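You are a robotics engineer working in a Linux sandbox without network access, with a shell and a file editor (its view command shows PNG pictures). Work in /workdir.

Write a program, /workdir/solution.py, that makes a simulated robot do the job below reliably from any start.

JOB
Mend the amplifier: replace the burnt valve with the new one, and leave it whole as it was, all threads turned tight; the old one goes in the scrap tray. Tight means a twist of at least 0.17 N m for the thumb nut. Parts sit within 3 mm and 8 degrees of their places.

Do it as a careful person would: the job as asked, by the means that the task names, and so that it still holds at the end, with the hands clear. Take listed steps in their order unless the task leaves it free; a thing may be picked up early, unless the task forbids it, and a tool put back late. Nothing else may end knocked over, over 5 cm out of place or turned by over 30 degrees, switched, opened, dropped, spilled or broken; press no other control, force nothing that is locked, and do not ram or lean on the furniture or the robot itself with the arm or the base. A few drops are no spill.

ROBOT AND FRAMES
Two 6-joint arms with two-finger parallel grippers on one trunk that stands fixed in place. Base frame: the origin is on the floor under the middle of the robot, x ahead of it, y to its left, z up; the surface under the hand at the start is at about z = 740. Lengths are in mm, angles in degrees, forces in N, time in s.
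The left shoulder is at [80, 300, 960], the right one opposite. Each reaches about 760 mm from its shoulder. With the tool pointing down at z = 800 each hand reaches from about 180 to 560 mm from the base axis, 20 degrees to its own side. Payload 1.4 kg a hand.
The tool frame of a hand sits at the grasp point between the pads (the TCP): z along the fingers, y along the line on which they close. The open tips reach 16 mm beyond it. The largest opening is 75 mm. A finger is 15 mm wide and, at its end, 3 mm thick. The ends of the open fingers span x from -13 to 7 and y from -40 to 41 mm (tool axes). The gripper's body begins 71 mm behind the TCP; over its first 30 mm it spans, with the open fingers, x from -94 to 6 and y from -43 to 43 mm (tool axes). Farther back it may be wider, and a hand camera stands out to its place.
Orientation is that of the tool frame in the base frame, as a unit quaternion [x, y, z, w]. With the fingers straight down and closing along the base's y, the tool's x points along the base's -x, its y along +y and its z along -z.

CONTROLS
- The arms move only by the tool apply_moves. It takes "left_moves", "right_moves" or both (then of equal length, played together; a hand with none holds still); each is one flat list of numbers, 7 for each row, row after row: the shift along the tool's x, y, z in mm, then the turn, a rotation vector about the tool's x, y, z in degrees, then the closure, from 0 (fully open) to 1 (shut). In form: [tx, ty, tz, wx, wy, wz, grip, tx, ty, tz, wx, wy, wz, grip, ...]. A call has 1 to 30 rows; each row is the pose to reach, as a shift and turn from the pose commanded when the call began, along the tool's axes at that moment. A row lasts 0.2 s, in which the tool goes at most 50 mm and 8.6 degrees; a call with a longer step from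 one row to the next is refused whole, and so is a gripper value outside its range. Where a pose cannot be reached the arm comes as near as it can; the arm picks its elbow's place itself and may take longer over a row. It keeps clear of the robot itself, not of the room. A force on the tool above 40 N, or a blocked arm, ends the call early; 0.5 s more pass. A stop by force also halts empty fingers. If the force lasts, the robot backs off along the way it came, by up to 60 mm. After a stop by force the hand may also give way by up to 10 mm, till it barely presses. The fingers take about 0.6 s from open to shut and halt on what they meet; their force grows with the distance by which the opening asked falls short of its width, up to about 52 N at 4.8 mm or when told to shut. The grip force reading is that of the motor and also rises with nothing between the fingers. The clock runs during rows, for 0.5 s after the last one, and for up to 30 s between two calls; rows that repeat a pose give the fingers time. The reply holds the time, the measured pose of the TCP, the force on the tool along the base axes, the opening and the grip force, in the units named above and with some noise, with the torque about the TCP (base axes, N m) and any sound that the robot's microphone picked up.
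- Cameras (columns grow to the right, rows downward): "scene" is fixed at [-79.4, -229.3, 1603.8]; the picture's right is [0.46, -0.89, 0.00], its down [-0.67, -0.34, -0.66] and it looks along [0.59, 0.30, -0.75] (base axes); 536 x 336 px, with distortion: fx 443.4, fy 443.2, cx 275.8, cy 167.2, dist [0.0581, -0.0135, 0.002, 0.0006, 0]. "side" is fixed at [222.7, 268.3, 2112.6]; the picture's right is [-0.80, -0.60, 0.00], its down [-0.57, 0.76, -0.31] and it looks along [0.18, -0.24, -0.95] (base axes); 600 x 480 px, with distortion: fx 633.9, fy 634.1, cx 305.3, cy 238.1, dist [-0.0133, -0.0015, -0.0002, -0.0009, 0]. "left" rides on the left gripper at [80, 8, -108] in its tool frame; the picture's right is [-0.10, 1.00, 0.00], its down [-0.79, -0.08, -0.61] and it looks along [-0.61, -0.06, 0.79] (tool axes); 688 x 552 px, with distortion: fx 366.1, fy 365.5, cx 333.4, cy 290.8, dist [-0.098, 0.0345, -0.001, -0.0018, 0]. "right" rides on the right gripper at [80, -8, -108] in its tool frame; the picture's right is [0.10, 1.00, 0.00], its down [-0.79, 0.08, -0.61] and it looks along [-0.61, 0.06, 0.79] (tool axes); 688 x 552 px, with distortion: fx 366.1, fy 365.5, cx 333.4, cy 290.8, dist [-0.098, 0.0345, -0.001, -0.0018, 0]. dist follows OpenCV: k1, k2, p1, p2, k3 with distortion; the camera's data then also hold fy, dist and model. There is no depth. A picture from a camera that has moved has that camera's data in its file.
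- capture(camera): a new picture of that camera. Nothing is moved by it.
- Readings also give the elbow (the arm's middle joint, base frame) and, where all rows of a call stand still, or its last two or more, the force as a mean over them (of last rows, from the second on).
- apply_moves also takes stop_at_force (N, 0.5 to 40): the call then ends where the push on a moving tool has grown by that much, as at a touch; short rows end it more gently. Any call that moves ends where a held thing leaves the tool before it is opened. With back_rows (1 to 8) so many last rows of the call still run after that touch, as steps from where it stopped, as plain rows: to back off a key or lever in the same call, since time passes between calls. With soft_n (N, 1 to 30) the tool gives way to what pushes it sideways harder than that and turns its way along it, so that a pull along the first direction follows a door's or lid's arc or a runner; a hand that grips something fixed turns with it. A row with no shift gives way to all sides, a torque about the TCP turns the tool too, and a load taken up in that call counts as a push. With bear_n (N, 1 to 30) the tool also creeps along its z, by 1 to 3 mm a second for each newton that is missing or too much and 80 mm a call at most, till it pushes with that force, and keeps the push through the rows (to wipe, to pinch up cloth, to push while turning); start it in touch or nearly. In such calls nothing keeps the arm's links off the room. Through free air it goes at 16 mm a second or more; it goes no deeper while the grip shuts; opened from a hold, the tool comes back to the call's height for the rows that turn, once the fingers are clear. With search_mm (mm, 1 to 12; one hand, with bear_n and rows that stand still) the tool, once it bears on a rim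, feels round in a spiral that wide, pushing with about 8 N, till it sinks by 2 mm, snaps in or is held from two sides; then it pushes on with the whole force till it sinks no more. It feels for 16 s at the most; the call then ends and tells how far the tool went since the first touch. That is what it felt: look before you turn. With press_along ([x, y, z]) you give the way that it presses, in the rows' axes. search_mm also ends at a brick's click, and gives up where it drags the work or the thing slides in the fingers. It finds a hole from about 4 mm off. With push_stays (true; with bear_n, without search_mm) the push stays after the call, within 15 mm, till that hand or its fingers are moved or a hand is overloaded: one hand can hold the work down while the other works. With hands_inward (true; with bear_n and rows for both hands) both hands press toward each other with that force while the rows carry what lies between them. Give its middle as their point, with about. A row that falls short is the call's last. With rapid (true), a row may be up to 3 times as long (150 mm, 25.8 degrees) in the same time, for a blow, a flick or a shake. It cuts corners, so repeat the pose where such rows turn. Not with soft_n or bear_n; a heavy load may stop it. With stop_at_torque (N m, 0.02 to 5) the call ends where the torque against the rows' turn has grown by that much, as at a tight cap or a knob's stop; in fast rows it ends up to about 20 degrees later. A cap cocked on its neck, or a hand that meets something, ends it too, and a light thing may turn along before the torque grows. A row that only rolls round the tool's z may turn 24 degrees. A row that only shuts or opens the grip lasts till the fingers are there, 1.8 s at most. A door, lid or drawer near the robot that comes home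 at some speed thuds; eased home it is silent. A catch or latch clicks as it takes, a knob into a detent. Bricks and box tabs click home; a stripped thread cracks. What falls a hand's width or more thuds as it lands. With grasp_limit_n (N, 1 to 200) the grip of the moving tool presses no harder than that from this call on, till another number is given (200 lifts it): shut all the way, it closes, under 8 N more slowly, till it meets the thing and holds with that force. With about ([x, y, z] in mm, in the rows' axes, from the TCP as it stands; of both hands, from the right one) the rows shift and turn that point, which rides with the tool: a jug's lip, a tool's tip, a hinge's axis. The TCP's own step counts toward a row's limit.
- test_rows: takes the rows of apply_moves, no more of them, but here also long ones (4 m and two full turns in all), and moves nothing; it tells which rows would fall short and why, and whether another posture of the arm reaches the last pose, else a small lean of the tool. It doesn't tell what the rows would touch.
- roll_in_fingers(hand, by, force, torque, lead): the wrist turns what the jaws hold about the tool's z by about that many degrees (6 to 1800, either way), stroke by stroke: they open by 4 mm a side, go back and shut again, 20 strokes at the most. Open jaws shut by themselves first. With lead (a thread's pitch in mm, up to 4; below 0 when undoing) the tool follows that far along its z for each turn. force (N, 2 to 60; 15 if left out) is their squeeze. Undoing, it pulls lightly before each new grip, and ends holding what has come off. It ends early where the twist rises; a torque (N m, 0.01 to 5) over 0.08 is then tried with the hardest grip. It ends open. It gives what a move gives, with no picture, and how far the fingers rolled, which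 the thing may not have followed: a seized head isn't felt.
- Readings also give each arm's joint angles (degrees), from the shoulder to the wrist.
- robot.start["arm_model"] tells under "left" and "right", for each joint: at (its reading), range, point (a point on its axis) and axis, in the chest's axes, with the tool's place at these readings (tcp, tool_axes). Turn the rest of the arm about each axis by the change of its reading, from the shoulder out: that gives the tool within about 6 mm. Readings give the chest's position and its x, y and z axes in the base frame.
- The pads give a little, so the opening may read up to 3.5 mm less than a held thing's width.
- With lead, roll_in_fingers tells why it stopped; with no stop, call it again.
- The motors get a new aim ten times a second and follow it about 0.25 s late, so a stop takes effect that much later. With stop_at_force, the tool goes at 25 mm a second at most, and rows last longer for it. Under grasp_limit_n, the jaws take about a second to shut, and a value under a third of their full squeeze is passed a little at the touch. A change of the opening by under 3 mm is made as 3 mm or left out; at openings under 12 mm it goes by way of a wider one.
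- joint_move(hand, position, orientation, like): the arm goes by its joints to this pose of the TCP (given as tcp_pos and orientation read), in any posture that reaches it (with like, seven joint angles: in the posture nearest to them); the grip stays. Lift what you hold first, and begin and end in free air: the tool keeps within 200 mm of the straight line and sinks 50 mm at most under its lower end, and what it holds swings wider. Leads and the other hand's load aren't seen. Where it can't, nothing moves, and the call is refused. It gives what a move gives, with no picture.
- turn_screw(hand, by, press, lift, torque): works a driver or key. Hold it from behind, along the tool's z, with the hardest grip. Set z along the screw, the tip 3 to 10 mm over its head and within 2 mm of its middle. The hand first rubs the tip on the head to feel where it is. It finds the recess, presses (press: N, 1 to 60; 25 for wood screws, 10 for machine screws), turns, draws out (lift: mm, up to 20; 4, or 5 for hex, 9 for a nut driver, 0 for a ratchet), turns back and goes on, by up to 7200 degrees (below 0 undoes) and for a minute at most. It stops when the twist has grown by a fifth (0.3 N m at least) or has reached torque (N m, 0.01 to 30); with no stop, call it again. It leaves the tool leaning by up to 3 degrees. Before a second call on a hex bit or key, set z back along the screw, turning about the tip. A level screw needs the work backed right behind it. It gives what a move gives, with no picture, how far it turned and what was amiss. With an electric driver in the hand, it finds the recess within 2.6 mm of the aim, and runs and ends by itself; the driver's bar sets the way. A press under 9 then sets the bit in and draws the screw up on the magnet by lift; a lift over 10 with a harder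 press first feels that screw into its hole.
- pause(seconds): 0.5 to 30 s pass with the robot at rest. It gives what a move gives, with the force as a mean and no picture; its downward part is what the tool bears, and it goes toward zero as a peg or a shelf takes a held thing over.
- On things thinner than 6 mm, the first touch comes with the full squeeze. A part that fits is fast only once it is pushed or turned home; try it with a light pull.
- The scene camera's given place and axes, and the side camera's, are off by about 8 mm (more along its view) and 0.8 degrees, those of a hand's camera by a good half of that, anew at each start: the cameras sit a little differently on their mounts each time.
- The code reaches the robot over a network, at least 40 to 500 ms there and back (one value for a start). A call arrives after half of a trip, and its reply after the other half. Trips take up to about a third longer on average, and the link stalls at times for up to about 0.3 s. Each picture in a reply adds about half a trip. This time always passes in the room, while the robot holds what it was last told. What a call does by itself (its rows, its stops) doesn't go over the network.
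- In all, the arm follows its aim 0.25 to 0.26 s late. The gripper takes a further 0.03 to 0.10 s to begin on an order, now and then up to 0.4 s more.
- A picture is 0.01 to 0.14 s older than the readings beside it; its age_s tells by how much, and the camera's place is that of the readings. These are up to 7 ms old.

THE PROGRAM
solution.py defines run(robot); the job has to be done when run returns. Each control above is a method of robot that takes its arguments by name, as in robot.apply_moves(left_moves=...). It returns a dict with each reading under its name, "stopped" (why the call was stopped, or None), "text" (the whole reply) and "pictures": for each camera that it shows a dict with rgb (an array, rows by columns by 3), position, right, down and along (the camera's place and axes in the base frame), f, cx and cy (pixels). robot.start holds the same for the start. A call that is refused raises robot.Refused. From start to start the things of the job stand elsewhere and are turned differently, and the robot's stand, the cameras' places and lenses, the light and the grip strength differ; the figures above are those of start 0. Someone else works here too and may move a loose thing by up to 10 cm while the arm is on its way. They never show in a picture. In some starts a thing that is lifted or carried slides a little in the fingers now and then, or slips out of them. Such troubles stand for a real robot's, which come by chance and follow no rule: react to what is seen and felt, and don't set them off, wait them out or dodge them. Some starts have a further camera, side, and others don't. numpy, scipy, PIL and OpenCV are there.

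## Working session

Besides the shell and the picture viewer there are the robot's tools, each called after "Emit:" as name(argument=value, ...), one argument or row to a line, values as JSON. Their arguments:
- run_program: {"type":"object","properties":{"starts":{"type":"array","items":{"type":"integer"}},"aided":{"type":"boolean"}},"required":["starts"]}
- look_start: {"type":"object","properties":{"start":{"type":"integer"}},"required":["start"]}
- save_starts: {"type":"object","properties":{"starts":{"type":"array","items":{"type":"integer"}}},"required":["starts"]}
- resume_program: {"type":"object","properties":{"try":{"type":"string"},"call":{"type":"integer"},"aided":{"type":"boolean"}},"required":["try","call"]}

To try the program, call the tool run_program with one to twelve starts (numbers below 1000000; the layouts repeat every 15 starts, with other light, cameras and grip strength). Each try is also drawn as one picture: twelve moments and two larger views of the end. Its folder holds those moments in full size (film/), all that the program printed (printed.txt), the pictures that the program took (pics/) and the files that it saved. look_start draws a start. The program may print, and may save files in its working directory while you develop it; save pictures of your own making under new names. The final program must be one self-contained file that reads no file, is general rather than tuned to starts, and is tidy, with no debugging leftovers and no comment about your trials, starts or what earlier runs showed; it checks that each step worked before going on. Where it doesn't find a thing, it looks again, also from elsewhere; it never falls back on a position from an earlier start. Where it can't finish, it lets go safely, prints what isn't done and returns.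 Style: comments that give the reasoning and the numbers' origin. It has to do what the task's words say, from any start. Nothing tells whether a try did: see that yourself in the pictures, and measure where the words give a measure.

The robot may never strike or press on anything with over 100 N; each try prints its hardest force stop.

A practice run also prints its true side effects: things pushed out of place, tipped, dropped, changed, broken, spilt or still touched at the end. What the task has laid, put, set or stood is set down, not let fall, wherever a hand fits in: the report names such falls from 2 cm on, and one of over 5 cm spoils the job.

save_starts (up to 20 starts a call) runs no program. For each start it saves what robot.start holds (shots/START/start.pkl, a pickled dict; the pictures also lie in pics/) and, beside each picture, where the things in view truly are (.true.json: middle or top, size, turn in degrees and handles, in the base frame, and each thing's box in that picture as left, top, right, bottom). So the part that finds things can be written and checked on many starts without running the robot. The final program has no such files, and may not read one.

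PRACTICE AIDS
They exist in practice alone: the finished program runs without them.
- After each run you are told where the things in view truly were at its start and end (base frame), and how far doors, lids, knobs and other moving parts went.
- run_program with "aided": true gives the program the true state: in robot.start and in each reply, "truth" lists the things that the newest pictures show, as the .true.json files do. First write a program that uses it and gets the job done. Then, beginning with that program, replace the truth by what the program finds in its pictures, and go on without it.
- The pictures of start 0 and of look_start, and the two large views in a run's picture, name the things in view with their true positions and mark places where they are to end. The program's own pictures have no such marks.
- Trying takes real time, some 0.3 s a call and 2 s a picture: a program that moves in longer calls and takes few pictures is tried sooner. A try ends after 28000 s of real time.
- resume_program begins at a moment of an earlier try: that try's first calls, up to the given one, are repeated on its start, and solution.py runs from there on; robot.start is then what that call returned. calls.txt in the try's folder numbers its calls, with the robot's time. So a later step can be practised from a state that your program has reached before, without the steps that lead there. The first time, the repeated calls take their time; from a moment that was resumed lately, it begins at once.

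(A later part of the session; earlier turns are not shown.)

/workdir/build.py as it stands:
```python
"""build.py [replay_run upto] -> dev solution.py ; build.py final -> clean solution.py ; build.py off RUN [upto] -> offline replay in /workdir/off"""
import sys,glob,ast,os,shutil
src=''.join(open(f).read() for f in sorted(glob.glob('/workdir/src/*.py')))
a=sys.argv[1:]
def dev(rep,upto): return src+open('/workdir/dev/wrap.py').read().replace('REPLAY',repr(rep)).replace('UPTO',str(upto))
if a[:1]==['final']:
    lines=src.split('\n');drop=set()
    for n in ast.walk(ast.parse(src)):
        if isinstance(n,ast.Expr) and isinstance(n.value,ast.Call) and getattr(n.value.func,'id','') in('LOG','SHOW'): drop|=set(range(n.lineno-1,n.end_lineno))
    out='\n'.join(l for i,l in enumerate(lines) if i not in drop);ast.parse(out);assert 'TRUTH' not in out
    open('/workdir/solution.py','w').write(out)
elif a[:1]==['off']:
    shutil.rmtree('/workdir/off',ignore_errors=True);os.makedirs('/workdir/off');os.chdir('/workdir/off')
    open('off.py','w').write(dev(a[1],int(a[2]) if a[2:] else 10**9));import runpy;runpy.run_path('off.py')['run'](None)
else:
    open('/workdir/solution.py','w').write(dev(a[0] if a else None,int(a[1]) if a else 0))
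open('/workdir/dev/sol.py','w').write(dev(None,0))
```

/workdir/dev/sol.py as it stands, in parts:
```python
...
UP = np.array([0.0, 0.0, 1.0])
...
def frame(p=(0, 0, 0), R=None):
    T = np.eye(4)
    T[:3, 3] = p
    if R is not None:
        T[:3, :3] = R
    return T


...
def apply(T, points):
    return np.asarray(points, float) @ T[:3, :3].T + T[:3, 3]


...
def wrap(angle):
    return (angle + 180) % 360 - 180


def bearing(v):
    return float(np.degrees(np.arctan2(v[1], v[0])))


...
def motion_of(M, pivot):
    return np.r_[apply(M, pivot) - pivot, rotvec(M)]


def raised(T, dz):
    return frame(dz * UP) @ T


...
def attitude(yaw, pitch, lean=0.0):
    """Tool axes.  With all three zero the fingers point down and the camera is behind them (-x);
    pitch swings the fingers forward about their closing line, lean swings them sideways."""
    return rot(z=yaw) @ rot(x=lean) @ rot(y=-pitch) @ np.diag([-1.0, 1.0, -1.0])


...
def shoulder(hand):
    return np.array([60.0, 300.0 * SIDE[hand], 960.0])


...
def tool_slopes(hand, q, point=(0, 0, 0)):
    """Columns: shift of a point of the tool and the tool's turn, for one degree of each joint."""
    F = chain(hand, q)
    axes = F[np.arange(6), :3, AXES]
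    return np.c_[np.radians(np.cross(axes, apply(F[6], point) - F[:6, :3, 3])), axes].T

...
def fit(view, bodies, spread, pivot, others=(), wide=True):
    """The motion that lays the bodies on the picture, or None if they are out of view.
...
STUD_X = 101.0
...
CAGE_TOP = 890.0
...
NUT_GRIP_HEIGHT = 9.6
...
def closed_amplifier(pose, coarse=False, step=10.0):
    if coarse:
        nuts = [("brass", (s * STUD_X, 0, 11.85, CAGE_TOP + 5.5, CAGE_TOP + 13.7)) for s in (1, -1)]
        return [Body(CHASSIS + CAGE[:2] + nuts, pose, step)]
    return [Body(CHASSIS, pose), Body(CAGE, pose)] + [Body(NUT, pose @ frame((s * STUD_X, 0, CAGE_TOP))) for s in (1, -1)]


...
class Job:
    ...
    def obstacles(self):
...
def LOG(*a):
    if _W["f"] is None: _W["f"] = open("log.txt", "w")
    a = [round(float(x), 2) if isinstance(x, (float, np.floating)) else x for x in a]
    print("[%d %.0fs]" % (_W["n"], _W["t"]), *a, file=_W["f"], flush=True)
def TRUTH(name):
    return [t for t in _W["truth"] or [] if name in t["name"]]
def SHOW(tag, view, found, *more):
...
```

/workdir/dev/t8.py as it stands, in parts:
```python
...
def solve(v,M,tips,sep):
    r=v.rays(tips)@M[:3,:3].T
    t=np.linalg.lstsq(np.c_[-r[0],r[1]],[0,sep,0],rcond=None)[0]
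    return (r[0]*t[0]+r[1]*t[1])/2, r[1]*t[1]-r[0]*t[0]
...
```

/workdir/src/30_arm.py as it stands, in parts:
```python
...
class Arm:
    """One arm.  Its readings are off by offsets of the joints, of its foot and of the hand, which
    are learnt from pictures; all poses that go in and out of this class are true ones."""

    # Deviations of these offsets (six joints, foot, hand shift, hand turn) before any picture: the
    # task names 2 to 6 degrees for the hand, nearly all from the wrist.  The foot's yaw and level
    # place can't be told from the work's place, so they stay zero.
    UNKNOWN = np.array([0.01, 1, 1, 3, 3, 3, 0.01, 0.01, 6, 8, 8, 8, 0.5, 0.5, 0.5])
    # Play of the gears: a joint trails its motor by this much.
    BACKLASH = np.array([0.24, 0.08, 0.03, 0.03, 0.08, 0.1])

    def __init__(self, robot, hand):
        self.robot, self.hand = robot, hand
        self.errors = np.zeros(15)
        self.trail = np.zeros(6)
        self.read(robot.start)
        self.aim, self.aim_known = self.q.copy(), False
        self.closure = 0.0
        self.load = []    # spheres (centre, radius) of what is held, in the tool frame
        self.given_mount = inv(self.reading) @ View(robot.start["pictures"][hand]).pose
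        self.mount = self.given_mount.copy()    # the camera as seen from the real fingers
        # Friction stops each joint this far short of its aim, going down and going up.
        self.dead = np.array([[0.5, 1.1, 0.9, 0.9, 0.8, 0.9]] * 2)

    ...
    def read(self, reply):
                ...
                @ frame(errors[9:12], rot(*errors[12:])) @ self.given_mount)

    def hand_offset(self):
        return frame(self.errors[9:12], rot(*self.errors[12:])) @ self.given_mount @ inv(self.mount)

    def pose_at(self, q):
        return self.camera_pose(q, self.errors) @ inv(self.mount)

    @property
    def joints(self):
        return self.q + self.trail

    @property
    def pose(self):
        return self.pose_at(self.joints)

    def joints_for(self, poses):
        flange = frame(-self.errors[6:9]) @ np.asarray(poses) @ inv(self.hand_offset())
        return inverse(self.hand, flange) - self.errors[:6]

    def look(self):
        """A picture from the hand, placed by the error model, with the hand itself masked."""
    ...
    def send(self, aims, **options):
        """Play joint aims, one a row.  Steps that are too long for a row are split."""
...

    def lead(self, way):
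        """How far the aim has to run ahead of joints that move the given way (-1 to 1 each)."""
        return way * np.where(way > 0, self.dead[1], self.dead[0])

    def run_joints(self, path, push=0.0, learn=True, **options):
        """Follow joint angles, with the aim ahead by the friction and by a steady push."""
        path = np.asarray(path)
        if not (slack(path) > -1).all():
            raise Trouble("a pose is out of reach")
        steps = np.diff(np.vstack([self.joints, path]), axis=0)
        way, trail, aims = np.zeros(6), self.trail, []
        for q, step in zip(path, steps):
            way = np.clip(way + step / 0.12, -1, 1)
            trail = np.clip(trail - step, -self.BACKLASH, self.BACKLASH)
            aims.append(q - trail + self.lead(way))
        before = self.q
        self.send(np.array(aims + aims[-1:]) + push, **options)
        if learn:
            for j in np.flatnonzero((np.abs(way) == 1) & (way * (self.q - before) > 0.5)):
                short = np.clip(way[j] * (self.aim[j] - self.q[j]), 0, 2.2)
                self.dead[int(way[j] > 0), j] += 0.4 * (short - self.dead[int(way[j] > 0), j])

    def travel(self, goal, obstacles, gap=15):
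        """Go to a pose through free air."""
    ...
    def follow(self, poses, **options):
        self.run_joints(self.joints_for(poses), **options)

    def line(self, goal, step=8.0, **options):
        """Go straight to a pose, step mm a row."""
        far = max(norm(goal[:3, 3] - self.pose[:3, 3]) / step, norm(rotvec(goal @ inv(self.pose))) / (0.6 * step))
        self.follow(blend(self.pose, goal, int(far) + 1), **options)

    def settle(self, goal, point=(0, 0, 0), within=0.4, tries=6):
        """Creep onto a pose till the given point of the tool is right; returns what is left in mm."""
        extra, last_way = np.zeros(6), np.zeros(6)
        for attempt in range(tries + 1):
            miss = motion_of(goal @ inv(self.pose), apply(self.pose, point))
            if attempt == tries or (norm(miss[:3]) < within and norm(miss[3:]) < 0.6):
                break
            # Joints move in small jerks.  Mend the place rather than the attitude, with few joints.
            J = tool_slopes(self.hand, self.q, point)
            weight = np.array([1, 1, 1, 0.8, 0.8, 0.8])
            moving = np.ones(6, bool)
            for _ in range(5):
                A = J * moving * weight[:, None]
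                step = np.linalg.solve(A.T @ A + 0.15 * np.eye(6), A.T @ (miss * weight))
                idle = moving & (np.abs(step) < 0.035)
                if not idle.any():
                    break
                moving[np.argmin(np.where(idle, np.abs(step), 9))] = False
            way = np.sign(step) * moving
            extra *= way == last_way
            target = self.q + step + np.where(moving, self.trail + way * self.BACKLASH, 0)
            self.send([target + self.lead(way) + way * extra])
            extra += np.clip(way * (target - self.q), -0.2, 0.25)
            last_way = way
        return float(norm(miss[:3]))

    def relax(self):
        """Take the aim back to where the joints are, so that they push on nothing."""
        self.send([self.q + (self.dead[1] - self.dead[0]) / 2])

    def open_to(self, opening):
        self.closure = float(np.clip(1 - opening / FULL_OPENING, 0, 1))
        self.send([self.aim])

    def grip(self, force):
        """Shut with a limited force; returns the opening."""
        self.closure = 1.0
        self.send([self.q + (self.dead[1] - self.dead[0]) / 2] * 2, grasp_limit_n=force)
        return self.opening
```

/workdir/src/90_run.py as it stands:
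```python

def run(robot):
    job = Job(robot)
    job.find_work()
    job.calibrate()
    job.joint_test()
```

Emit:
resume_program(
  try="007_start0",
  call=25,
)

```text
start 0: the program ran to its end; ended at 165 s after 74 calls; force stops 0; side effects: none; picture: runs/009_start0/film.png
truly, at the start (base frame, mm): valve cage middle [425.0, -170.0, 860.0], turned -135.0 degrees; preamp valve middle [467.0, -128.0, 821.0], turned -135.0 degrees; new valve middle [414.0, -79.0, 755.0], turned 144.0 degrees; rectifier valve middle [383.0, -213.0, 826.0], turned -135.0 degrees; thumb nut middle [496.0, -99.0, 897.0], turned -135.0 degrees; thumb nut middle [354.0, -242.0, 897.0], turned -135.0 degrees; burnt valve middle [425.0, -170.0, 831.0], turned -135.0 degrees; amp scrap top [660.0, -9.0, 744.0], turned 168.0 degrees; amplifier chassis middle [448.0, -193.0, 822.0], turned -135.0 degrees; amplifier tone knob middle [352.0, -180.0, 775.0], turned to -135.0 degrees (shut -135.0, open 135.0); red bar magnet middle [319.0, -401.0, 752.0], turned -135.0 degrees; blue bar magnet middle [349.0, -431.0, 752.0], turned -135.0 degrees; brass base plate middle [270.0, -352.0, 760.0], turned -135.0 degrees; amplifier volume knob middle [386.0, -146.0, 775.0], turned to -135.0 degrees (shut -135.0, open 135.0); bass pickup cover middle [395.0, -482.0, 750.0], turned -135.0 degrees; cream bobbin middle [163.0, -441.0, 746.0], turned -135.0 degrees
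truly, at the end (base frame, mm): valve cage middle [425.0, -170.0, 860.0], turned -135.0 degrees; preamp valve middle [467.0, -128.0, 821.0], turned -135.0 degrees; new valve middle [414.0, -79.0, 755.0], turned 144.0 degrees; rectifier valve middle [383.0, -213.0, 826.0], turned -135.0 degrees; thumb nut middle [496.0, -99.0, 897.0], turned -135.0 degrees; thumb nut middle [354.0, -242.0, 897.0], turned -135.0 degrees; burnt valve middle [425.0, -170.0, 831.0], turned -135.0 degrees; amp scrap top [660.0, -9.0, 744.0], turned 168.0 degrees; amplifier chassis middle [448.0, -193.0, 822.0], turned -135.0 degrees; amplifier volume knob middle [386.0, -146.0, 775.0], turned to -135.0 degrees (shut -135.0, open 135.0); scrap tray middle [660.0, -9.0, 753.0], turned 168.0 degrees; leaflet middle [709.0, -285.0, 873.0], turned -124.0 degrees; amplifier tone knob middle [352.0, -180.0, 775.0], turned to -135.0 degrees (shut -135.0, open 135.0); brass base plate middle [270.0, -352.0, 760.0], turned -135.0 degrees; red bar magnet middle [319.0, -401.0, 752.0], turned -135.0 degrees
truly, parts that move: amplifier tone knob turns from -135 (shut) to 135 (open) degrees: -135 at the start, -135 to -135 on the way, -135 at the end; amplifier volume knob turns from -135 (shut) to 135 (open) degrees: -135 at the start, -135 to -135 on the way, -135 at the end
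```

```bash
cd /workdir && d=$(ls -d runs/* | tail -1); echo $d; grep -v -e ' cal ' -e '    x ' $d/log.txt | cut -c1-230 | head -90
```

```text
runs/009_start0
[4 4s] amp [ 447.64 -166.79] -134.37 [0.5068408361664412, 0.48533265104232887]
[25 50s] tips [221.67 225.5  443.02 244.25] [ 0.12 78.6   0.06] [-11.48  -0.01  10.46] [-0.73 -0.12  1.33]
[28 68s] 1 0.0 1 [-0.18 -0.04  0.03 -0.04  0.09 -0.04]
[29 70s] 1 0.0 1 [-0.11  0.03 -0.06  0.03  0.    0.  ]
[30 71s] 1 0.0 1 [-0.02  0.   -0.   -0.   -0.    0.03]
[31 72s] 1 0.0 -1 [0.   0.03 0.04 0.03 0.01 0.  ]
[32 73s] 1 0.0 -1 [ 0.01 -0.01  0.07 -0.03  0.    0.01]
[33 74s] 1 0.0 -1 [ 0.01 -0.    0.02  0.01  0.    0.  ]
[34 75s] 1 0.2 1 [-0.01 -0.01  0.   -0.    0.02  0.  ]
[35 77s] 1 0.2 1 [ 0.15  0.   -0.   -0.01 -0.11  0.  ]
[36 78s] 1 0.2 1 [-0.07  0.   -0.    0.01  0.08  0.01]
[37 79s] 1 0.2 -1 [ 0.03  0.01  0.03  0.04 -0.03 -0.  ]
[38 80s] 1 0.2 -1 [ 0.02  0.04  0.01 -0.02  0.01  0.01]
[39 81s] 1 0.2 -1 [-0.01 -0.01  0.07 -0.02  0.01  0.03]
[40 82s] 1 0.4 1 [ 0.08 -0.    0.1   0.   -0.08  0.1 ]
[41 84s] 1 0.4 1 [-0.03  0.01  0.01  0.    0.05  0.02]
[42 85s] 1 0.4 1 [-0.06  0.01  0.01  0.12  0.04  0.02]
[43 86s] 1 0.4 -1 [0.01 0.01 0.03 0.13 0.03 0.04]
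[44 87s] 1 0.4 -1 [-0.03 -0.01  0.32  0.03  0.08 -0.03]
[45 88s] 1 0.4 -1 [ 0.03  0.02  0.09 -0.03  0.08 -0.02]
[46 90s] 1 0.6 1 [ 0.06 -0.02 -0.03  0.17 -0.02  0.09]
[47 91s] 1 0.6 1 [-0.03 -0.01  0.01  0.02  0.02 -0.  ]
[48 92s] 1 0.6 1 [ 0.04  0.02  0.02  0.32 -0.03  0.09]
[49 93s] 1 0.6 -1 [ 0.04  0.01  0.26  0.01  0.17 -0.01]
[50 94s] 1 0.6 -1 [0.05 0.   0.01 0.12 0.   0.01]
[51 96s] 1 0.6 -1 [-0.01  0.01 -0.03  0.25  0.12 -0.01]
[52 97s] 1 0.9 1 [-0.01  0.   -0.02  0.47  0.13  0.02]
[53 98s] 1 0.9 1 [0.02 0.01 0.   0.31 0.09 0.06]
[54 99s] 1 0.9 1 [ 0.1  -0.04 -0.    0.4  -0.01  0.14]
[55 100s] 1 0.9 -1 [ 0.04 -0.04  0.51  0.13  0.2   0.11]
[56 102s] 1 0.9 -1 [0.13 0.03 0.51 0.28 0.37 0.22]
[57 103s] 1 0.9 -1 [0.23 0.02 0.28 0.36 0.32 0.29]
[58 104s] 1 1.3 1 [0.47 0.59 0.44 0.83 0.48 0.48]
[59 106s] 1 1.3 1 [0.43 0.41 0.13 0.73 0.4  0.5 ]
[60 108s] 1 1.3 1 [0.5  0.47 0.29 0.7  0.48 0.53]
[61 109s] 1 1.3 -1 [0.49 0.17 1.07 0.68 0.65 0.44]
[62 111s] 1 1.3 -1 [0.43 0.08 1.   0.31 0.7  0.39]
[63 112s] 1 1.3 -1 [0.52 0.16 0.84 0.6  0.62 0.57]
[64 114s] 2 0.0 1 [-0.18 -0.04  0.14 -0.09 -0.08 -0.09]
[65 115s] 2 0.0 1 [-0.06 -0.01 -0.01 -0.    0.01 -0.01]
[66 116s] 2 0.0 1 [-0.    0.03 -0.06  0.04 -0.03  0.09]
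[67 118s] 2 0.0 -1 [ 0.02  0.01  0.51  0.03 -0.    0.02]
[68 119s] 2 0.0 -1 [ 0.02  0.01  0.01  0.    0.   -0.02]
[69 121s] 2 0.0 -1 [-0.05  0.    0.02  0.02 -0.01  0.02]
[70 122s] 2 0.2 1 [-0.01  0.01  0.02  0.04  0.01  0.1 ]
[71 123s] 2 0.2 1 [ 0.08 -0.01 -0.02  0.07 -0.01  0.1 ]
[72 125s] 2 0.2 1 [ 0.05  0.02  0.14  0.02 -0.01  0.09]
[73 126s] 2 0.2 -1 [-0.04 -0.    0.09  0.1   0.29 -0.02]
[74 128s] 2 0.2 -1 [0.06 0.02 0.04 0.21 0.19 0.  ]
[75 129s] 2 0.2 -1 [ 0.01  0.01 -0.    0.19  0.11  0.02]
[76 130s] 2 0.4 1 [-0.03  0.02  0.03  0.12  0.2   0.04]
[77 132s] 2 0.4 1 [ 0.1   0.3   0.01  0.51 -0.    0.09]
[78 133s] 2 0.4 1 [ 0.08  0.19 -0.03  0.37  0.01  0.29]
[79 134s] 2 0.4 -1 [0.08 0.01 0.51 0.32 0.11 0.13]
[80 136s] 2 0.4 -1 [0.02 0.01 0.71 0.1  0.18 0.08]
[81 137s] 2 0.4 -1 [0.09 0.04 0.3  0.18 0.31 0.21]
[82 138s] 2 0.6 1 [0.16 0.55 0.   0.87 0.18 0.24]
[83 140s] 2 0.6 1 [0.06 0.2  0.03 0.43 0.2  0.27]
[84 141s] 2 0.6 1 [ 0.01  0.73 -0.41  0.85  0.22  0.21]
[85 143s] 2 0.6 -1 [0.24 0.   1.22 0.4  0.31 0.32]
[86 144s] 2 0.6 -1 [0.05 0.03 1.21 0.29 0.49 0.25]
[87 146s] 2 0.6 -1 [0.08 0.09 0.49 0.5  0.4  0.23]
[88 147s] 2 0.9 1 [0.48 0.35 0.33 0.51 0.5  0.53]
[89 149s] 2 0.9 1 [ 0.25  0.16 -0.15  0.47  0.47  0.48]
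[90 150s] 2 0.9 1 [0.51 0.11 0.94 0.33 0.24 0.4 ]
[91 152s] 2 0.9 -1 [0.38 0.32 0.73 0.92 0.82 0.42]
[92 153s] 2 0.9 -1 [0.49 0.28 1.   0.7  0.6  0.58]
[93 155s] 2 0.9 -1 [0.29 0.2  1.18 0.49 0.81 0.43]
[94 156s] 2 1.3 1 [0.28 1.21 0.33 0.94 0.81 0.63]
[95 158s] 2 1.3 1 [0.52 0.42 0.08 0.66 0.6  0.78]
[96 160s] 2 1.3 1 [0.66 1.07 0.5  0.63 0.3  0.82]
[97 162s] 2 1.3 -1 [0.56 0.99 0.79 0.8  0.7  0.7 ]
[98 164s] 2 1.3 -1 [0.46 0.72 1.22 0.62 0.93 0.73]
[99 165s] 2 1.3 -1 [0.38 0.6  0.23 0.93 0.99 0.76]
[99 165s] real time 34.89
```

```bash
cd /workdir && python3 - <<'E'
s=open('src/30_arm.py').read()
a=s.index("    def settle(");b=s.index("    def relax(")
s=s[:a]+'''    def settle(self, goal, point=(0, 0, 0), level=0.4, height=1.0, turn=0.8, tries=8):
        """Nudge the tool onto a pose, till the given point of it is within the tolerances."""
        weight = 1 / np.array([level, level, height, turn, turn, turn])
        boost = np.zeros((2, 6))
        for attempt in range(tries + 1):
            miss = weight * motion_of(goal @ inv(self.pose), apply(self.pose, point))
            if attempt == tries or max(norm(miss[:2]), abs(miss[2]), norm(miss[3:])) < 1:
                break
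            # Each joint that moves adds its own jerk, so take the set that is likely to end nearest.
            J = tool_slopes(self.hand, self.q, point) * weight[:, None]
            plans = []
            for bits in range(1, 64):
                A = J * (bits >> np.arange(6) & 1)
                step = np.linalg.solve(A.T @ A + np.diag(0.1 * (A * A).sum(0) + 1e-6), A.T @ miss)
                plans.append((norm(miss - A @ step) ** 2 + norm(A * self.JERK) ** 2, step))
            step = min(plans, key=lambda plan: plan[0])[1]
            way, before = np.sign(step.round(4)), self.q
            step = step + np.abs(way) * (self.trail + way * self.BACKLASH)
            # A steady aim makes a joint stick and then jump.  A push of two rows moves it by about
            # 0.6 of what the push has beyond the friction, and can be as small as needed.
            side = (way > 0).astype(int), np.arange(6)
            push = np.where(way, step / 0.6 + self.lead(way) + way * boost[side], self.middle)
            self.send([before + push] * 2 + [before + step + self.middle] * 2)
            boost[side] += 0.8 * np.clip(way * (before + step - self.q), -0.3, 0.3)
        LOG("  settle", attempt, miss / weight)
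        return attempt < tries

'''+s[b:]
s=s.replace("self.q + (self.dead[1] - self.dead[0]) / 2","self.q + self.middle")
s=s.replace('''    def lead(self, way):''','''    @property
    def middle(self):
        """The aim, counted from the joints, that just bears the arm's weight."""
        return (self.dead[1] - self.dead[0]) / 2

    def lead(self, way):''')
s=s.replace('''    BACKLASH = np.array([0.24, 0.08, 0.03, 0.03, 0.08, 0.1])
''','''    BACKLASH = np.array([0.24, 0.08, 0.03, 0.03, 0.08, 0.1])
    # Stick and slip make a joint's smallest moves this uncertain.
    JERK = np.array([0.1, 0.2, 0.25, 0.1, 0.08, 0.06])
''')
s=s.replace("np.array([[0.5, 1.1, 0.9, 0.9, 0.8, 0.9]] * 2)","np.array([[0.5, 1.2, 0.85, 0.9, 0.75, 0.75]] * 2)")
s=s.replace("self.send(np.array(aims + aims[-1:]) + push, **options)","self.send(np.array(aims + aims[-1:] * 2) + push, **options)")
open('src/30_arm.py','w').write(s)
E
cat > src/60_nuts.py <<'E'

    def joint_test(self):
        arm = self.arm
        rng = np.random.default_rng(1)
        for k in range(24):
            centre = apply(self.amp, (rng.choice([-STUD_X, 0, STUD_X]), 0, CAGE_TOP + 60))
            out = bearing(centre[:2] - shoulder(arm.hand)[:2])
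            goal = frame(centre, attitude(out + rng.uniform(-50, 50), 30))
            arm.travel(raised(goal, 20), self.obstacles())
            arm.line(goal, step=5)
            LOG("line", motion_of(goal @ inv(arm.pose), goal[:3, 3]), arm.dead.ravel())
            arm.settle(goal)
E
python3 build.py
```

```text
(no output)
```

Emit:
run_program(
  starts=[2,3],
)

```text
start 2: the program ran to its end; ended at 270 s after 160 calls; force stops 0; side effects: none; picture: runs/010_start2/film.png
truly, at the start (base frame, mm): valve cage middle [460.0, -206.0, 860.0], turned -135.0 degrees; preamp valve middle [503.0, -163.0, 821.0], turned -135.0 degrees; new valve middle [447.0, -79.0, 755.0], turned 66.0 degrees; rectifier valve middle [418.0, -248.0, 826.0], turned -135.0 degrees; thumb nut middle [532.0, -134.0, 897.0], turned -135.0 degrees; thumb nut middle [389.0, -277.0, 897.0], turned -135.0 degrees; burnt valve middle [460.0, -206.0, 831.0], turned -135.0 degrees; amp scrap top [526.0, 56.0, 744.0], turned 101.0 degrees; brass base plate middle [305.0, -387.0, 760.0], turned -135.0 degrees; amplifier tone knob middle [387.0, -215.0, 775.0], turned to -135.0 degrees (shut -135.0, open 135.0); red bar magnet middle [354.0, -436.0, 752.0], turned -135.0 degrees; amplifier volume knob middle [421.0, -181.0, 775.0], turned to -135.0 degrees (shut -135.0, open 135.0); amplifier chassis middle [483.0, -228.0, 822.0], turned -135.0 degrees; blue bar magnet middle [384.0, -466.0, 752.0], turned -135.0 degrees; cream bobbin middle [199.0, -476.0, 746.0], turned -135.0 degrees; bass pickup cover middle [430.0, -518.0, 750.0], turned -135.0 degrees
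truly, at the end (base frame, mm): valve cage middle [460.0, -206.0, 860.0], turned -135.0 degrees; preamp valve middle [503.0, -163.0, 821.0], turned -135.0 degrees; new valve middle [447.0, -79.0, 755.0], turned 66.0 degrees; rectifier valve middle [418.0, -248.0, 826.0], turned -135.0 degrees; thumb nut middle [532.0, -134.0, 897.0], turned -135.0 degrees; thumb nut middle [389.0, -277.0, 897.0], turned -135.0 degrees; burnt valve middle [460.0, -206.0, 831.0], turned -135.0 degrees; amp scrap top [526.0, 56.0, 744.0], turned 101.0 degrees; amplifier tone knob middle [387.0, -215.0, 775.0], turned to -135.0 degrees (shut -135.0, open 135.0); amplifier chassis middle [483.0, -228.0, 822.0], turned -135.0 degrees; amplifier volume knob middle [421.0, -181.0, 775.0], turned to -135.0 degrees (shut -135.0, open 135.0); brass base plate middle [305.0, -387.0, 760.0], turned -135.0 degrees; red bar magnet middle [354.0, -436.0, 752.0], turned -135.0 degrees; blue bar magnet middle [384.0, -466.0, 752.0], turned -135.0 degrees; cream bobbin middle [199.0, -476.0, 746.0], turned -135.0 degrees; scrap tray middle [526.0, 56.0, 753.0], turned 101.0 degrees
truly, parts that move: amplifier tone knob turns from -135 (shut) to 135 (open) degrees: -135 at the start, -135 to -135 on the way, -135 at the end; amplifier volume knob turns from -135 (shut) to 135 (open) degrees: -135 at the start, -135 to -135 on the way, -135 at the end

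start 3: the program ran to its end; ended at 352 s after 190 calls; force stops 0; side effects: none; picture: runs/010_start3/film.png
truly, at the start (base frame, mm): valve cage middle [471.0, 130.0, 860.0], turned -90.0 degrees; preamp valve middle [471.0, 190.0, 821.0], turned -90.0 degrees; new valve middle [363.0, 336.0, 755.0], turned -65.0 degrees; rectifier valve middle [471.0, 70.0, 826.0], turned -90.0 degrees; thumb nut middle [471.0, 231.0, 897.0], turned -90.0 degrees; thumb nut middle [471.0, 29.0, 897.0], turned -90.0 degrees; burnt valve middle [471.0, 130.0, 831.0], turned -90.0 degrees; amp scrap top [587.0, 348.0, 744.0], turned -104.0 degrees; black bobbin middle [477.0, -364.0, 746.0], turned -90.0 degrees; cream bobbin middle [477.0, -246.0, 746.0], turned -90.0 degrees; amplifier volume knob middle [426.0, 120.0, 775.0], turned to -135.0 degrees (shut -135.0, open 135.0); amplifier chassis middle [503.0, 130.0, 822.0], turned -90.0 degrees; scrap tray middle [587.0, 348.0, 753.0], turned -104.0 degrees; brass base plate middle [490.0, -108.0, 760.0], turned -90.0 degrees; amplifier tone knob middle [426.0, 72.0, 775.0], turned to -135.0 degrees (shut -135.0, open 135.0); red bar magnet middle [559.0, -108.0, 752.0], turned -90.0 degrees
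truly, at the end (base frame, mm): valve cage middle [471.0, 130.0, 860.0], turned -90.0 degrees; preamp valve middle [471.0, 190.0, 821.0], turned -90.0 degrees; new valve middle [363.0, 336.0, 755.0], turned -65.0 degrees; rectifier valve middle [471.0, 70.0, 826.0], turned -90.0 degrees; thumb nut middle [471.0, 231.0, 897.0], turned -90.0 degrees; thumb nut middle [471.0, 29.0, 897.0], turned -90.0 degrees; burnt valve middle [471.0, 130.0, 831.0], turned -90.0 degrees; amp scrap top [587.0, 348.0, 744.0], turned -104.0 degrees; amplifier tone knob middle [426.0, 72.0, 775.0], turned to -135.0 degrees (shut -135.0, open 135.0); amplifier chassis middle [503.0, 130.0, 822.0], turned -90.0 degrees; amplifier volume knob middle [426.0, 120.0, 775.0], turned to -135.0 degrees (shut -135.0, open 135.0); brass base plate middle [490.0, -108.0, 760.0], turned -90.0 degrees; red bar magnet middle [559.0, -108.0, 752.0], turned -90.0 degrees; cream bobbin middle [477.0, -246.0, 746.0], turned -90.0 degrees; black bobbin middle [477.0, -364.0, 746.0], turned -90.0 degrees; blue bar magnet middle [601.0, -108.0, 752.0], turned -90.0 degrees
truly, parts that move: amplifier volume knob turns from -135 (shut) to 135 (open) degrees: -135 at the start, -135 to -135 on the way, -135 at the end; amplifier tone knob turns from -135 (shut) to 135 (open) degrees: -135 at the start, -135 to -135 on the way, -135 at the end
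```

```bash
cd /workdir && for d in $(ls -d runs/* | tail -2); do echo $d; grep -v -e ' cal ' -e '    x ' $d/log.txt | cut -c1-230 | head -90; done
```

```text
runs/010_start2
[4 4s] amp [ 453.75 -206.77] -134.95 [0.39420579868595373, 0.47715209751187554]
[24 48s] tips [209.24 231.25 409.3  246.75] [ 0.55 78.59  0.32] [-2.88  8.41 -0.96] [-0.29  1.05  1.18]
[26 53s] line [ 0.34 -0.75 -0.73  0.02 -0.07 -0.23] [0.4  1.04 1.29 0.83 1.05 0.93 0.44 1.08 0.93 0.84 1.07 0.77]
[28 56s]   settle 2 [ 0.11  0.12 -0.57  0.31 -0.02 -0.1 ]
[30 61s] line [ 0.11  0.11  0.69 -0.04 -0.08  0.02] [0.4  1.21 1.35 0.81 1.08 0.93 0.46 1.08 0.9  0.84 1.07 0.76]
[30 61s]   settle 0 [ 0.11  0.11  0.69 -0.04 -0.08  0.02]
[32 64s] line [-0.82 -0.27  0.91 -0.11 -0.18 -0.01] [0.38 1.2  1.35 0.8  1.08 0.74 0.46 0.93 0.95 0.84 0.89 0.76]
[33 66s]   settle 1 [-0.04 -0.04  0.93 -0.   -0.4  -0.15]
[35 69s] line [ 0.98  0.17  0.41  0.13 -0.11 -0.13] [0.44 1.14 1.22 0.83 1.08 0.8  0.46 0.98 0.89 0.87 0.93 0.76]
[36 71s]   settle 1 [-0.12  0.   -0.09  0.06  0.14 -0.04]
[38 75s] line [ 0.18 -2.61 -0.84 -0.28  0.2  -0.39] [0.44 1.14 1.32 0.73 0.97 0.8  0.37 1.13 0.86 0.88 0.82 0.67]
[39 76s]   settle 1 [ 0.08 -0.06 -0.72  0.46  0.29  0.03]
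[41 81s] line [ 0.61  1.17  2.03  0.34 -0.65  0.02] [0.42 1.24 1.32 0.97 0.87 0.68 0.37 0.94 1.11 0.88 0.76 0.67]
[42 82s]   settle 1 [-0.07  0.22 -0.58 -0.07 -0.06  0.26]
[44 86s] line [ 0.04 -0.24  0.95  0.13  0.02 -0.06] [0.42 1.24 1.58 0.91 0.82 0.66 0.35 1.25 1.05 1.01 0.67 0.67]
[44 86s]   settle 0 [ 0.04 -0.23  0.95  0.13  0.02 -0.06]
[46 90s] line [ 0.5  -0.41  3.41  0.26 -0.43 -0.1 ] [0.42 1.53 1.21 0.96 0.77 0.66 0.31 1.25 1.07 0.84 0.67 0.7 ]
[54 101s]   settle 8 [ 0.2   0.01  1.61  0.31 -0.1  -0.04]
[56 105s] line [-0.17  1.34  3.35 -0.01 -0.71  0.3 ] [0.33 1.3  1.21 0.99 0.77 0.69 0.31 0.96 1.03 0.84 0.68 0.7 ]
[59 109s]   settle 3 [-0.26  0.03 -0.99 -0.46  0.02  0.3 ]
[61 114s] line [ 0.21 -1.84 -1.29 -0.08  0.26 -0.3 ] [0.33 1.3  1.38 0.92 0.83 0.69 0.22 1.18 0.99 0.88 0.68 0.78]
[69 125s]   settle 8 [-0.05 -0.23 -1.37  0.46  0.38 -0.25]
[71 128s] line [-0.82  0.92  3.82  0.21 -0.41  0.03] [0.33 1.3  1.18 0.93 0.83 0.64 0.28 1.16 1.07 0.85 0.68 0.7 ]
[79 139s]   settle 8 [-0.02  0.22  1.26 -0.12 -0.34 -0.2 ]
[81 143s] line [-0.29 -0.09  1.52  0.01 -0.16  0.12] [0.4  1.36 1.18 0.93 0.83 0.7  0.28 1.06 1.11 0.85 0.68 0.7 ]
[83 146s]   settle 2 [-0.29 -0.02 -0.23 -0.01  0.08  0.04]
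[85 149s] line [ 0.56  0.25  2.91  0.11 -0.4   0.05] [0.4  1.33 1.18 0.87 0.8  0.7  0.28 0.93 1.11 0.73 0.68 0.73]
[88 153s]   settle 3 [ 0.34  0.03  0.61 -0.08  0.09  0.29]
[90 158s] line [ 1.31  0.79  5.27  0.22 -0.47 -0.08] [0.4  1.33 1.   0.71 0.8  0.76 0.29 0.98 0.79 0.64 0.8  0.73]
[94 164s]   settle 4 [-0.02  0.08  0.14 -0.21  0.29  0.27]
[96 167s] line [-0.69 -0.56  0.9   0.1  -0.28  0.23] [0.4  1.49 1.18 0.9  0.88 0.76 0.38 0.98 1.07 0.83 0.8  0.82]
[104 178s]   settle 8 [-0.41 -0.14  1.14  0.29 -0.25 -0.11]
[106 183s] line [ 0.21  0.62  5.91  0.18 -0.44  0.03] [0.38 1.49 1.25 0.69 0.88 0.75 0.38 1.18 0.79 0.91 0.83 0.82]
[114 194s]   settle 8 [-0.14 -0.08  1.25 -0.19  0.16 -0.02]
[116 198s] line [ 0.3  -0.03  2.21 -0.04 -0.63  0.27] [0.39 1.4  1.25 0.83 0.83 0.75 0.38 0.98 1.03 0.91 0.83 0.89]
[119 202s]   settle 3 [ 0.1   0.1  -0.96  0.04  0.    0.11]
[121 206s] line [-0.1   0.15  0.61 -0.15 -0.31  0.17] [0.39 1.29 1.16 0.91 0.88 0.75 0.47 0.86 1.11 0.82 0.83 0.96]
[121 206s]   settle 0 [-0.1   0.15  0.61 -0.15 -0.31  0.17]
[123 210s] line [ 0.37 -0.87  0.62 -0.02  0.1  -0.09] [0.39 1.29 1.12 0.82 0.87 0.75 0.4  0.84 1.   0.87 0.83 0.93]
[125 213s]   settle 2 [ 0.06 -0.28  0.19  0.1   0.23  0.29]
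[128 220s] line [-0.05 -1.17  2.21  0.07 -0.13 -0.04] [0.39 1.29 1.33 0.73 0.87 0.78 0.37 1.18 0.96 0.85 0.85 0.93]
[133 227s]   settle 5 [-0.21 -0.09  0.6   0.31  0.02  0.53]
[135 232s] line [ 1.37 -0.44  0.02 -0.21 -0.33 -0.22] [0.39 1.4  1.33 0.85 0.82 0.78 0.38 1.18 0.92 0.85 0.69 0.88]
[139 238s]   settle 4 [ 0.3  -0.14 -0.6  -0.08 -0.06 -0.21]
[141 242s] line [ 1.53  0.44  2.99  0.17 -0.58  0.01] [0.39 1.52 1.33 0.95 0.82 0.78 0.38 1.08 0.93 0.85 0.71 0.88]
[145 247s]   settle 4 [ 0.3   0.09 -0.68 -0.04  0.15  0.12]
[147 251s] line [-0.32  1.11 -1.    0.05  0.24  0.14] [0.39 1.44 1.03 0.91 0.77 0.78 0.38 1.16 0.9  0.74 0.71 0.81]
[155 262s]   settle 8 [-0.12  0.16 -1.24 -0.26  0.17  0.07]
[157 266s] line [ 0.14  0.56  2.1  -0.01 -0.39  0.17] [0.36 1.38 1.03 0.9  0.77 0.81 0.38 1.02 1.1  0.65 0.8  0.81]
[160 270s]   settle 3 [-0.07  0.04 -0.32 -0.15  0.09  0.01]
[160 270s] real time 70.29
runs/010_start3
[4 4s] amp [466.66 118.09] -90.08 [0.4311718164233189, 0.29273157880770695]
[25 57s] tips [236.2  262.75 434.61 247.5 ] [-0.31 78.6  -0.19] [ 2.03 -0.17  2.17] [ 0.37 -0.55  2.3 ]
[27 62s] line [ 0.75  0.09  1.15 -0.23 -0.06  0.21] [0.4  1.29 1.23 0.95 1.09 0.77 0.25 1.34 0.89 0.74 0.92 0.67]
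[29 65s]   settle 2 [-0.08 -0.15  0.62 -0.14  0.28 -0.53]
[32 72s] line [-0.78  0.32 -1.61 -0.03  0.37  0.45] [0.4  1.61 1.05 0.96 0.89 0.77 0.37 1.34 0.88 0.87 0.92 0.62]
[39 83s]   settle 7 [ 0.12  0.13  0.92 -0.18 -0.28  0.27]
[41 87s] line [ 0.35  1.1   2.15  0.12 -0.3   0.22] [0.24 1.61 0.92 0.92 0.76 0.71 0.36 1.28 0.89 0.79 0.83 0.62]
[44 92s]   settle 3 [-0.07 -0.04  0.77 -0.04 -0.1  -0.48]
[46 96s] line [ 0.27 -0.9   3.12 -0.36 -0.19 -0.12] [0.24 1.75 0.87 0.87 0.76 0.71 0.36 1.28 0.76 0.71 0.69 0.62]
[49 101s]   settle 3 [-0.08  0.23  0.98  0.12  0.12  0.01]
[51 105s] line [-0.05 -0.47 -0.74 -0.06  0.08  0.01] [0.24 1.53 0.87 0.97 0.78 0.71 0.34 1.32 0.78 0.71 0.69 0.58]
[52 107s]   settle 1 [ 0.07 -0.24 -0.66  0.01  0.05  0.05]
[55 113s] line [ 0.56  1.9   0.94 -0.04 -0.01  0.15] [0.1  1.53 0.6  0.94 0.78 0.64 0.34 1.06 0.82 0.5  0.6  0.61]
[63 126s]   settle 8 [ 0.12 -0.02  1.27 -0.58  0.15 -0.24]
[65 130s] line [-0.41 -1.33 -0.52  0.14  0.19 -0.28] [0.1  1.44 0.6  0.88 0.78 0.72 0.25 1.12 0.72 0.62 0.62 0.61]
[67 133s]   settle 2 [-0.03  0.16 -0.33  0.45 -0.01  0.52]
[69 138s] line [-0.04  0.84  0.41 -0.06 -0.27  0.04] [0.1  1.46 0.75 1.01 0.8  0.72 0.36 1.01 0.85 0.7  0.62 0.68]
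[71 141s]   settle 2 [-0.14  0.25  0.4  -0.24 -0.23 -0.06]
[74 147s] line [-0.3   0.85  2.31 -0.25 -0.11 -0.03] [0.06 1.46 0.39 1.03 0.8  0.68 0.36 0.93 0.95 0.38 0.76 0.68]
[81 158s]   settle 7 [ 0.23  0.   -0.11 -0.17  0.06 -0.36]
[84 164s] line [-0.62 -1.65 -0.44 -0.01  0.32 -0.21] [0.06 1.47 0.39 0.91 0.72 0.68 0.13 0.93 0.87 0.38 0.76 0.69]
[85 166s]   settle 1 [-0.11 -0.22 -0.51  0.52  0.14 -0.32]
[87 170s] line [ 0.22  1.33 -2.66 -0.06  0.25  0.12] [0.06 1.47 0.53 0.99 0.77 0.68 0.22 0.91 0.94 0.41 0.76 0.72]
[88 171s]   settle 1 [ 0.15 -0.19 -0.11 -0.59 -0.05 -0.08]
[90 175s] line [ 0.84 -0.13 -0.37  0.08  0.14 -0.02] [0.09 1.47 0.6  0.9  0.77 0.7  0.22 1.01 0.78 0.41 0.76 0.72]
[94 182s]   settle 4 [-0.31  0.23 -0.79  0.14  0.45  0.09]
[96 186s] line [-0.83  0.26 -2.58  0.11  0.28  0.13] [0.1  1.47 0.81 0.98 0.77 0.7  0.22 1.14 0.94 0.56 0.76 0.65]
[104 198s]   settle 8 [-0.07 -0.15 -1.12 -0.07 -0.07  0.06]
[106 204s] line [ 0.82  0.64 -0.7  -0.02 -0.    0.02] [0.1  1.54 0.81 0.99 0.77 0.62 0.32 1.14 0.82 0.56 0.73 0.65]
[109 208s]   settle 3 [ 0.14  0.14 -1.   -0.16  0.18 -0.1 ]
[111 213s] line [-1.22 -0.49  0.42 -0.1  -0.16 -0.01] [0.1  1.52 0.77 1.08 0.78 0.62 0.37 0.98 1.   0.47 0.73 0.62]
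[114 218s]   settle 3 [-0.27  0.19  0.61  0.11 -0.41  0.14]
[116 222s] line [-0.95 -0.98 -0.47  0.15  0.27 -0.27] [0.28 1.52 0.76 0.99 0.78 0.7  0.37 1.   0.98 0.5  0.88 0.62]
[124 235s]   settle 8 [-0.12  0.   -0.17  0.23 -0.22  0.96]
[126 240s] line [ 0.73 -0.1   2.37 -0.08  0.05  0.04] [0.25 1.52 0.79 0.74 0.65 0.7  0.37 1.15 0.67 0.48 0.84 0.63]
[134 252s]   settle 8 [-0.11 -0.03  1.22  0.06  0.34 -0.35]
[136 256s] line [-0.19  0.75  1.09  0.1  -0.14  0.05] [0.25 1.75 0.82 0.72 0.71 0.7  0.37 1.15 0.7  0.54 0.84 0.57]
[144 269s]   settle 8 [-0.23  0.11  1.58 -0.15 -0.07  0.24]
[146 274s] line [-0.73 -0.02 -0.76 -0.2  -0.16 -0.02] [0.25 1.75 0.66 1.02 0.74 0.7  0.36 1.1  1.07 0.51 0.84 0.63]
[154 286s]   settle 8 [-0.14  0.33  1.11 -0.05 -0.44 -0.32]
[156 292s] line [-0.26  0.22  1.29  0.13  0.   -0.15] [0.25 1.75 0.66 0.93 0.74 0.83 0.36 1.1  0.93 0.61 0.87 0.63]
[164 305s]   settle 8 [-0.23  0.01  1.1  -0.03 -0.08  0.2 ]
[167 312s] line [-0.02  0.47  0.75 -0.05  0.23 -0.04] [0.34 1.75 0.83 0.74 0.81 0.83 0.36 1.09 0.77 0.72 0.87 0.65]
[168 314s]   settle 1 [-0.25 -0.14  0.87 -0.24  0.24 -0.3 ]
[170 319s] line [-0.42  0.29 -0.24  0.14  0.03 -0.05] [0.35 1.77 0.83 0.82 0.81 0.8  0.36 1.09 0.87 0.72 0.91 0.65]
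[176 328s]   settle 6 [-0.03  0.01 -0.23  0.04 -0.06  0.05]
[178 332s] line [ 0.31  0.49 -0.21 -0.05 -0.1   0.01] [0.35 1.68 1.04 0.91 0.82 0.8  0.36 1.06 0.95 0.94 0.91 0.6 ]
[180 335s]   settle 2 [ 0.09  0.14 -0.43 -0.24 -0.03  0.24]
[182 339s] line [ 1.52  0.43  1.46 -0.26 -0.24  0.18] [0.21 1.68 1.18 0.97 0.82 0.86 0.39 1.25 0.9  1.01 0.87 0.6 ]
[190 352s]   settle 8 [-0.17 -0.07  1.51 -0.49  0.25  0.1 ]
[190 352s] real time 83.36
```

```bash
cd /workdir
python3 - <<'E'
s=open('/workdir/src/30_arm.py').read()
s=s.replace("level=0.4, height=1.0, turn=0.8, tries=8","level=0.4, height=1.6, turn=1.0, tries=8")
s=s.replace("+= 0.4 * (short","+= 0.25 * (short")
open('/workdir/src/30_arm.py','w').write(s)
E
cat > src/60_nuts.py <<'E'

    def nut_test(self, side):
        arm = self.arm
        G = np.array([-0.5, 0, 10])
        centre = apply(self.amp, (side * STUD_X, 0, CAGE_TOP + NUT_GRIP_HEIGHT))
        out = bearing(centre[:2] - shoulder(arm.hand)[:2])

        def hold(yaw, dz=0.0):
            R = attitude(out + yaw, 20)
            return frame(centre + dz * UP - R @ G, R)

        def state(tag):
            LOG(tag, apply(arm.pose, G) - centre, "yaw", wrap(bearing(arm.pose[:2, 1]) - 90 - out), "open", arm.opening, arm.reply[arm.hand + "_grasp_force"],
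                "F", arm.reply[arm.hand + "_contact_force"], "T", arm.reply[arm.hand + "_wrist_torque"], "aim-q", arm.aim - arm.q)

        W = 90
        arm.travel(hold(-W, 40), self.obstacles())
        arm.open_to(36)
        view = arm.look()
        bodies = closed_amplifier(self.amp)
        found = fit(view, bodies[1:], [1, 1, 1, 0.2, 0.2, 0.2], centre, bodies[:1])
        LOG("hover", found.quality, apply(found.motion, centre) - centre)
        centre = apply(found.motion, centre)
        arm.line(hold(-W, 6), step=5)
        arm.line(hold(-W), step=2)
        for stroke in range(30):
            state("down")
            arm.settle(hold(-W), G, level=1.5, height=1.6, turn=3)
            arm.grip(25)
            state("gripped")
            arm.follow([hold(y) for y in np.linspace(-W, W, 24)[1:]] + [hold(W, z) for z in (3, 6, 9)], learn=False)
            state("pulled")
            view = arm.look()
            SHOW("turned", view, None)
            LOG(stroke, [(t["centre"], t["yaw"], t["tilt"]) for t in TRUTH("nut")])
            if (apply(arm.pose, G) - centre)[2] > 5:
                arm.line(raised(arm.pose, 20), step=2, learn=False)
                state("pulled more")
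                SHOW("off", arm.look(), None)
                LOG([(t["centre"], t["yaw"], t["tilt"]) for t in TRUTH("nut")])
                break
            centre[2] += 0.9 * W / 180
            arm.open_to(36)
            arm.follow([hold(y, min(4, (y + W) / 10)) for y in np.linspace(W, -W, 24)[1:]])
E
python3 - <<'E'
s=open('/workdir/src/90_run.py').read().replace("job.joint_test()","job.nut_test(-1)")
open('/workdir/src/90_run.py','w').write(s)
E
python3 build.py
```

```text
(no output)
```

Emit:
run_program(
  starts=[3],
  aided=true,
)

```text
start 3: the program ran to its end; ended at 268 s after 96 calls; force stops 0; side effects: amp nut0 is still touched; picture: runs/011_start3/film.png
truly, at the start (base frame, mm): valve cage middle [471.0, 130.0, 860.0], turned -90.0 degrees; preamp valve middle [471.0, 190.0, 821.0], turned -90.0 degrees; new valve middle [363.0, 336.0, 755.0], turned -65.0 degrees; rectifier valve middle [471.0, 70.0, 826.0], turned -90.0 degrees; thumb nut middle [471.0, 231.0, 897.0], turned -90.0 degrees; thumb nut middle [471.0, 29.0, 897.0], turned -90.0 degrees; burnt valve middle [471.0, 130.0, 831.0], turned -90.0 degrees; amp scrap top [587.0, 348.0, 744.0], turned -104.0 degrees; black bobbin middle [477.0, -364.0, 746.0], turned -90.0 degrees; cream bobbin middle [477.0, -246.0, 746.0], turned -90.0 degrees; amplifier volume knob middle [426.0, 120.0, 775.0], turned to -135.0 degrees (shut -135.0, open 135.0); amplifier chassis middle [503.0, 130.0, 822.0], turned -90.0 degrees; scrap tray middle [587.0, 348.0, 753.0], turned -104.0 degrees; brass base plate middle [490.0, -108.0, 760.0], turned -90.0 degrees; amplifier tone knob middle [426.0, 72.0, 775.0], turned to -135.0 degrees (shut -135.0, open 135.0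); red bar magnet middle [559.0, -108.0, 752.0], turned -90.0 degrees
truly, at the end (base frame, mm): valve cage middle [471.0, 130.0, 860.0], turned -90.0 degrees; preamp valve middle [471.0, 190.0, 821.0], turned -90.0 degrees; new valve middle [363.0, 336.0, 755.0], turned -65.0 degrees; rectifier valve middle [471.0, 70.0, 826.0], turned -90.0 degrees; thumb nut middle [470.0, 230.0, 933.0], turned 79.0 degrees; thumb nut middle [471.0, 29.0, 897.0], turned -90.0 degrees; burnt valve middle [471.0, 130.0, 831.0], turned -90.0 degrees; amp scrap top [587.0, 348.0, 744.0], turned -104.0 degrees; amplifier chassis middle [503.0, 130.0, 822.0], turned -90.0 degrees; amplifier volume knob middle [426.0, 120.0, 775.0], turned to -135.0 degrees (shut -135.0, open 135.0); amplifier tone knob middle [426.0, 72.0, 775.0], turned to -135.0 degrees (shut -135.0, open 135.0); cream bobbin middle [477.0, -246.0, 746.0], turned -90.0 degrees; black bobbin middle [477.0, -364.0, 746.0], turned -90.0 degrees; scrap tray middle [587.0, 348.0, 753.0], turned -104.0 degrees; brass base plate middle [490.0, -108.0, 760.0], turned -90.0 degrees; red bar magnet middle [559.0, -108.0, 752.0], turned -90.0 degrees
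truly, parts that move: amplifier volume knob turns from -135 (shut) to 135 (open) degrees: -135 at the start, -135 to -135 on the way, -135 at the end; amplifier tone knob turns from -135 (shut) to 135 (open) degrees: -135 at the start, -135 to -135 on the way, -135 at the end
```

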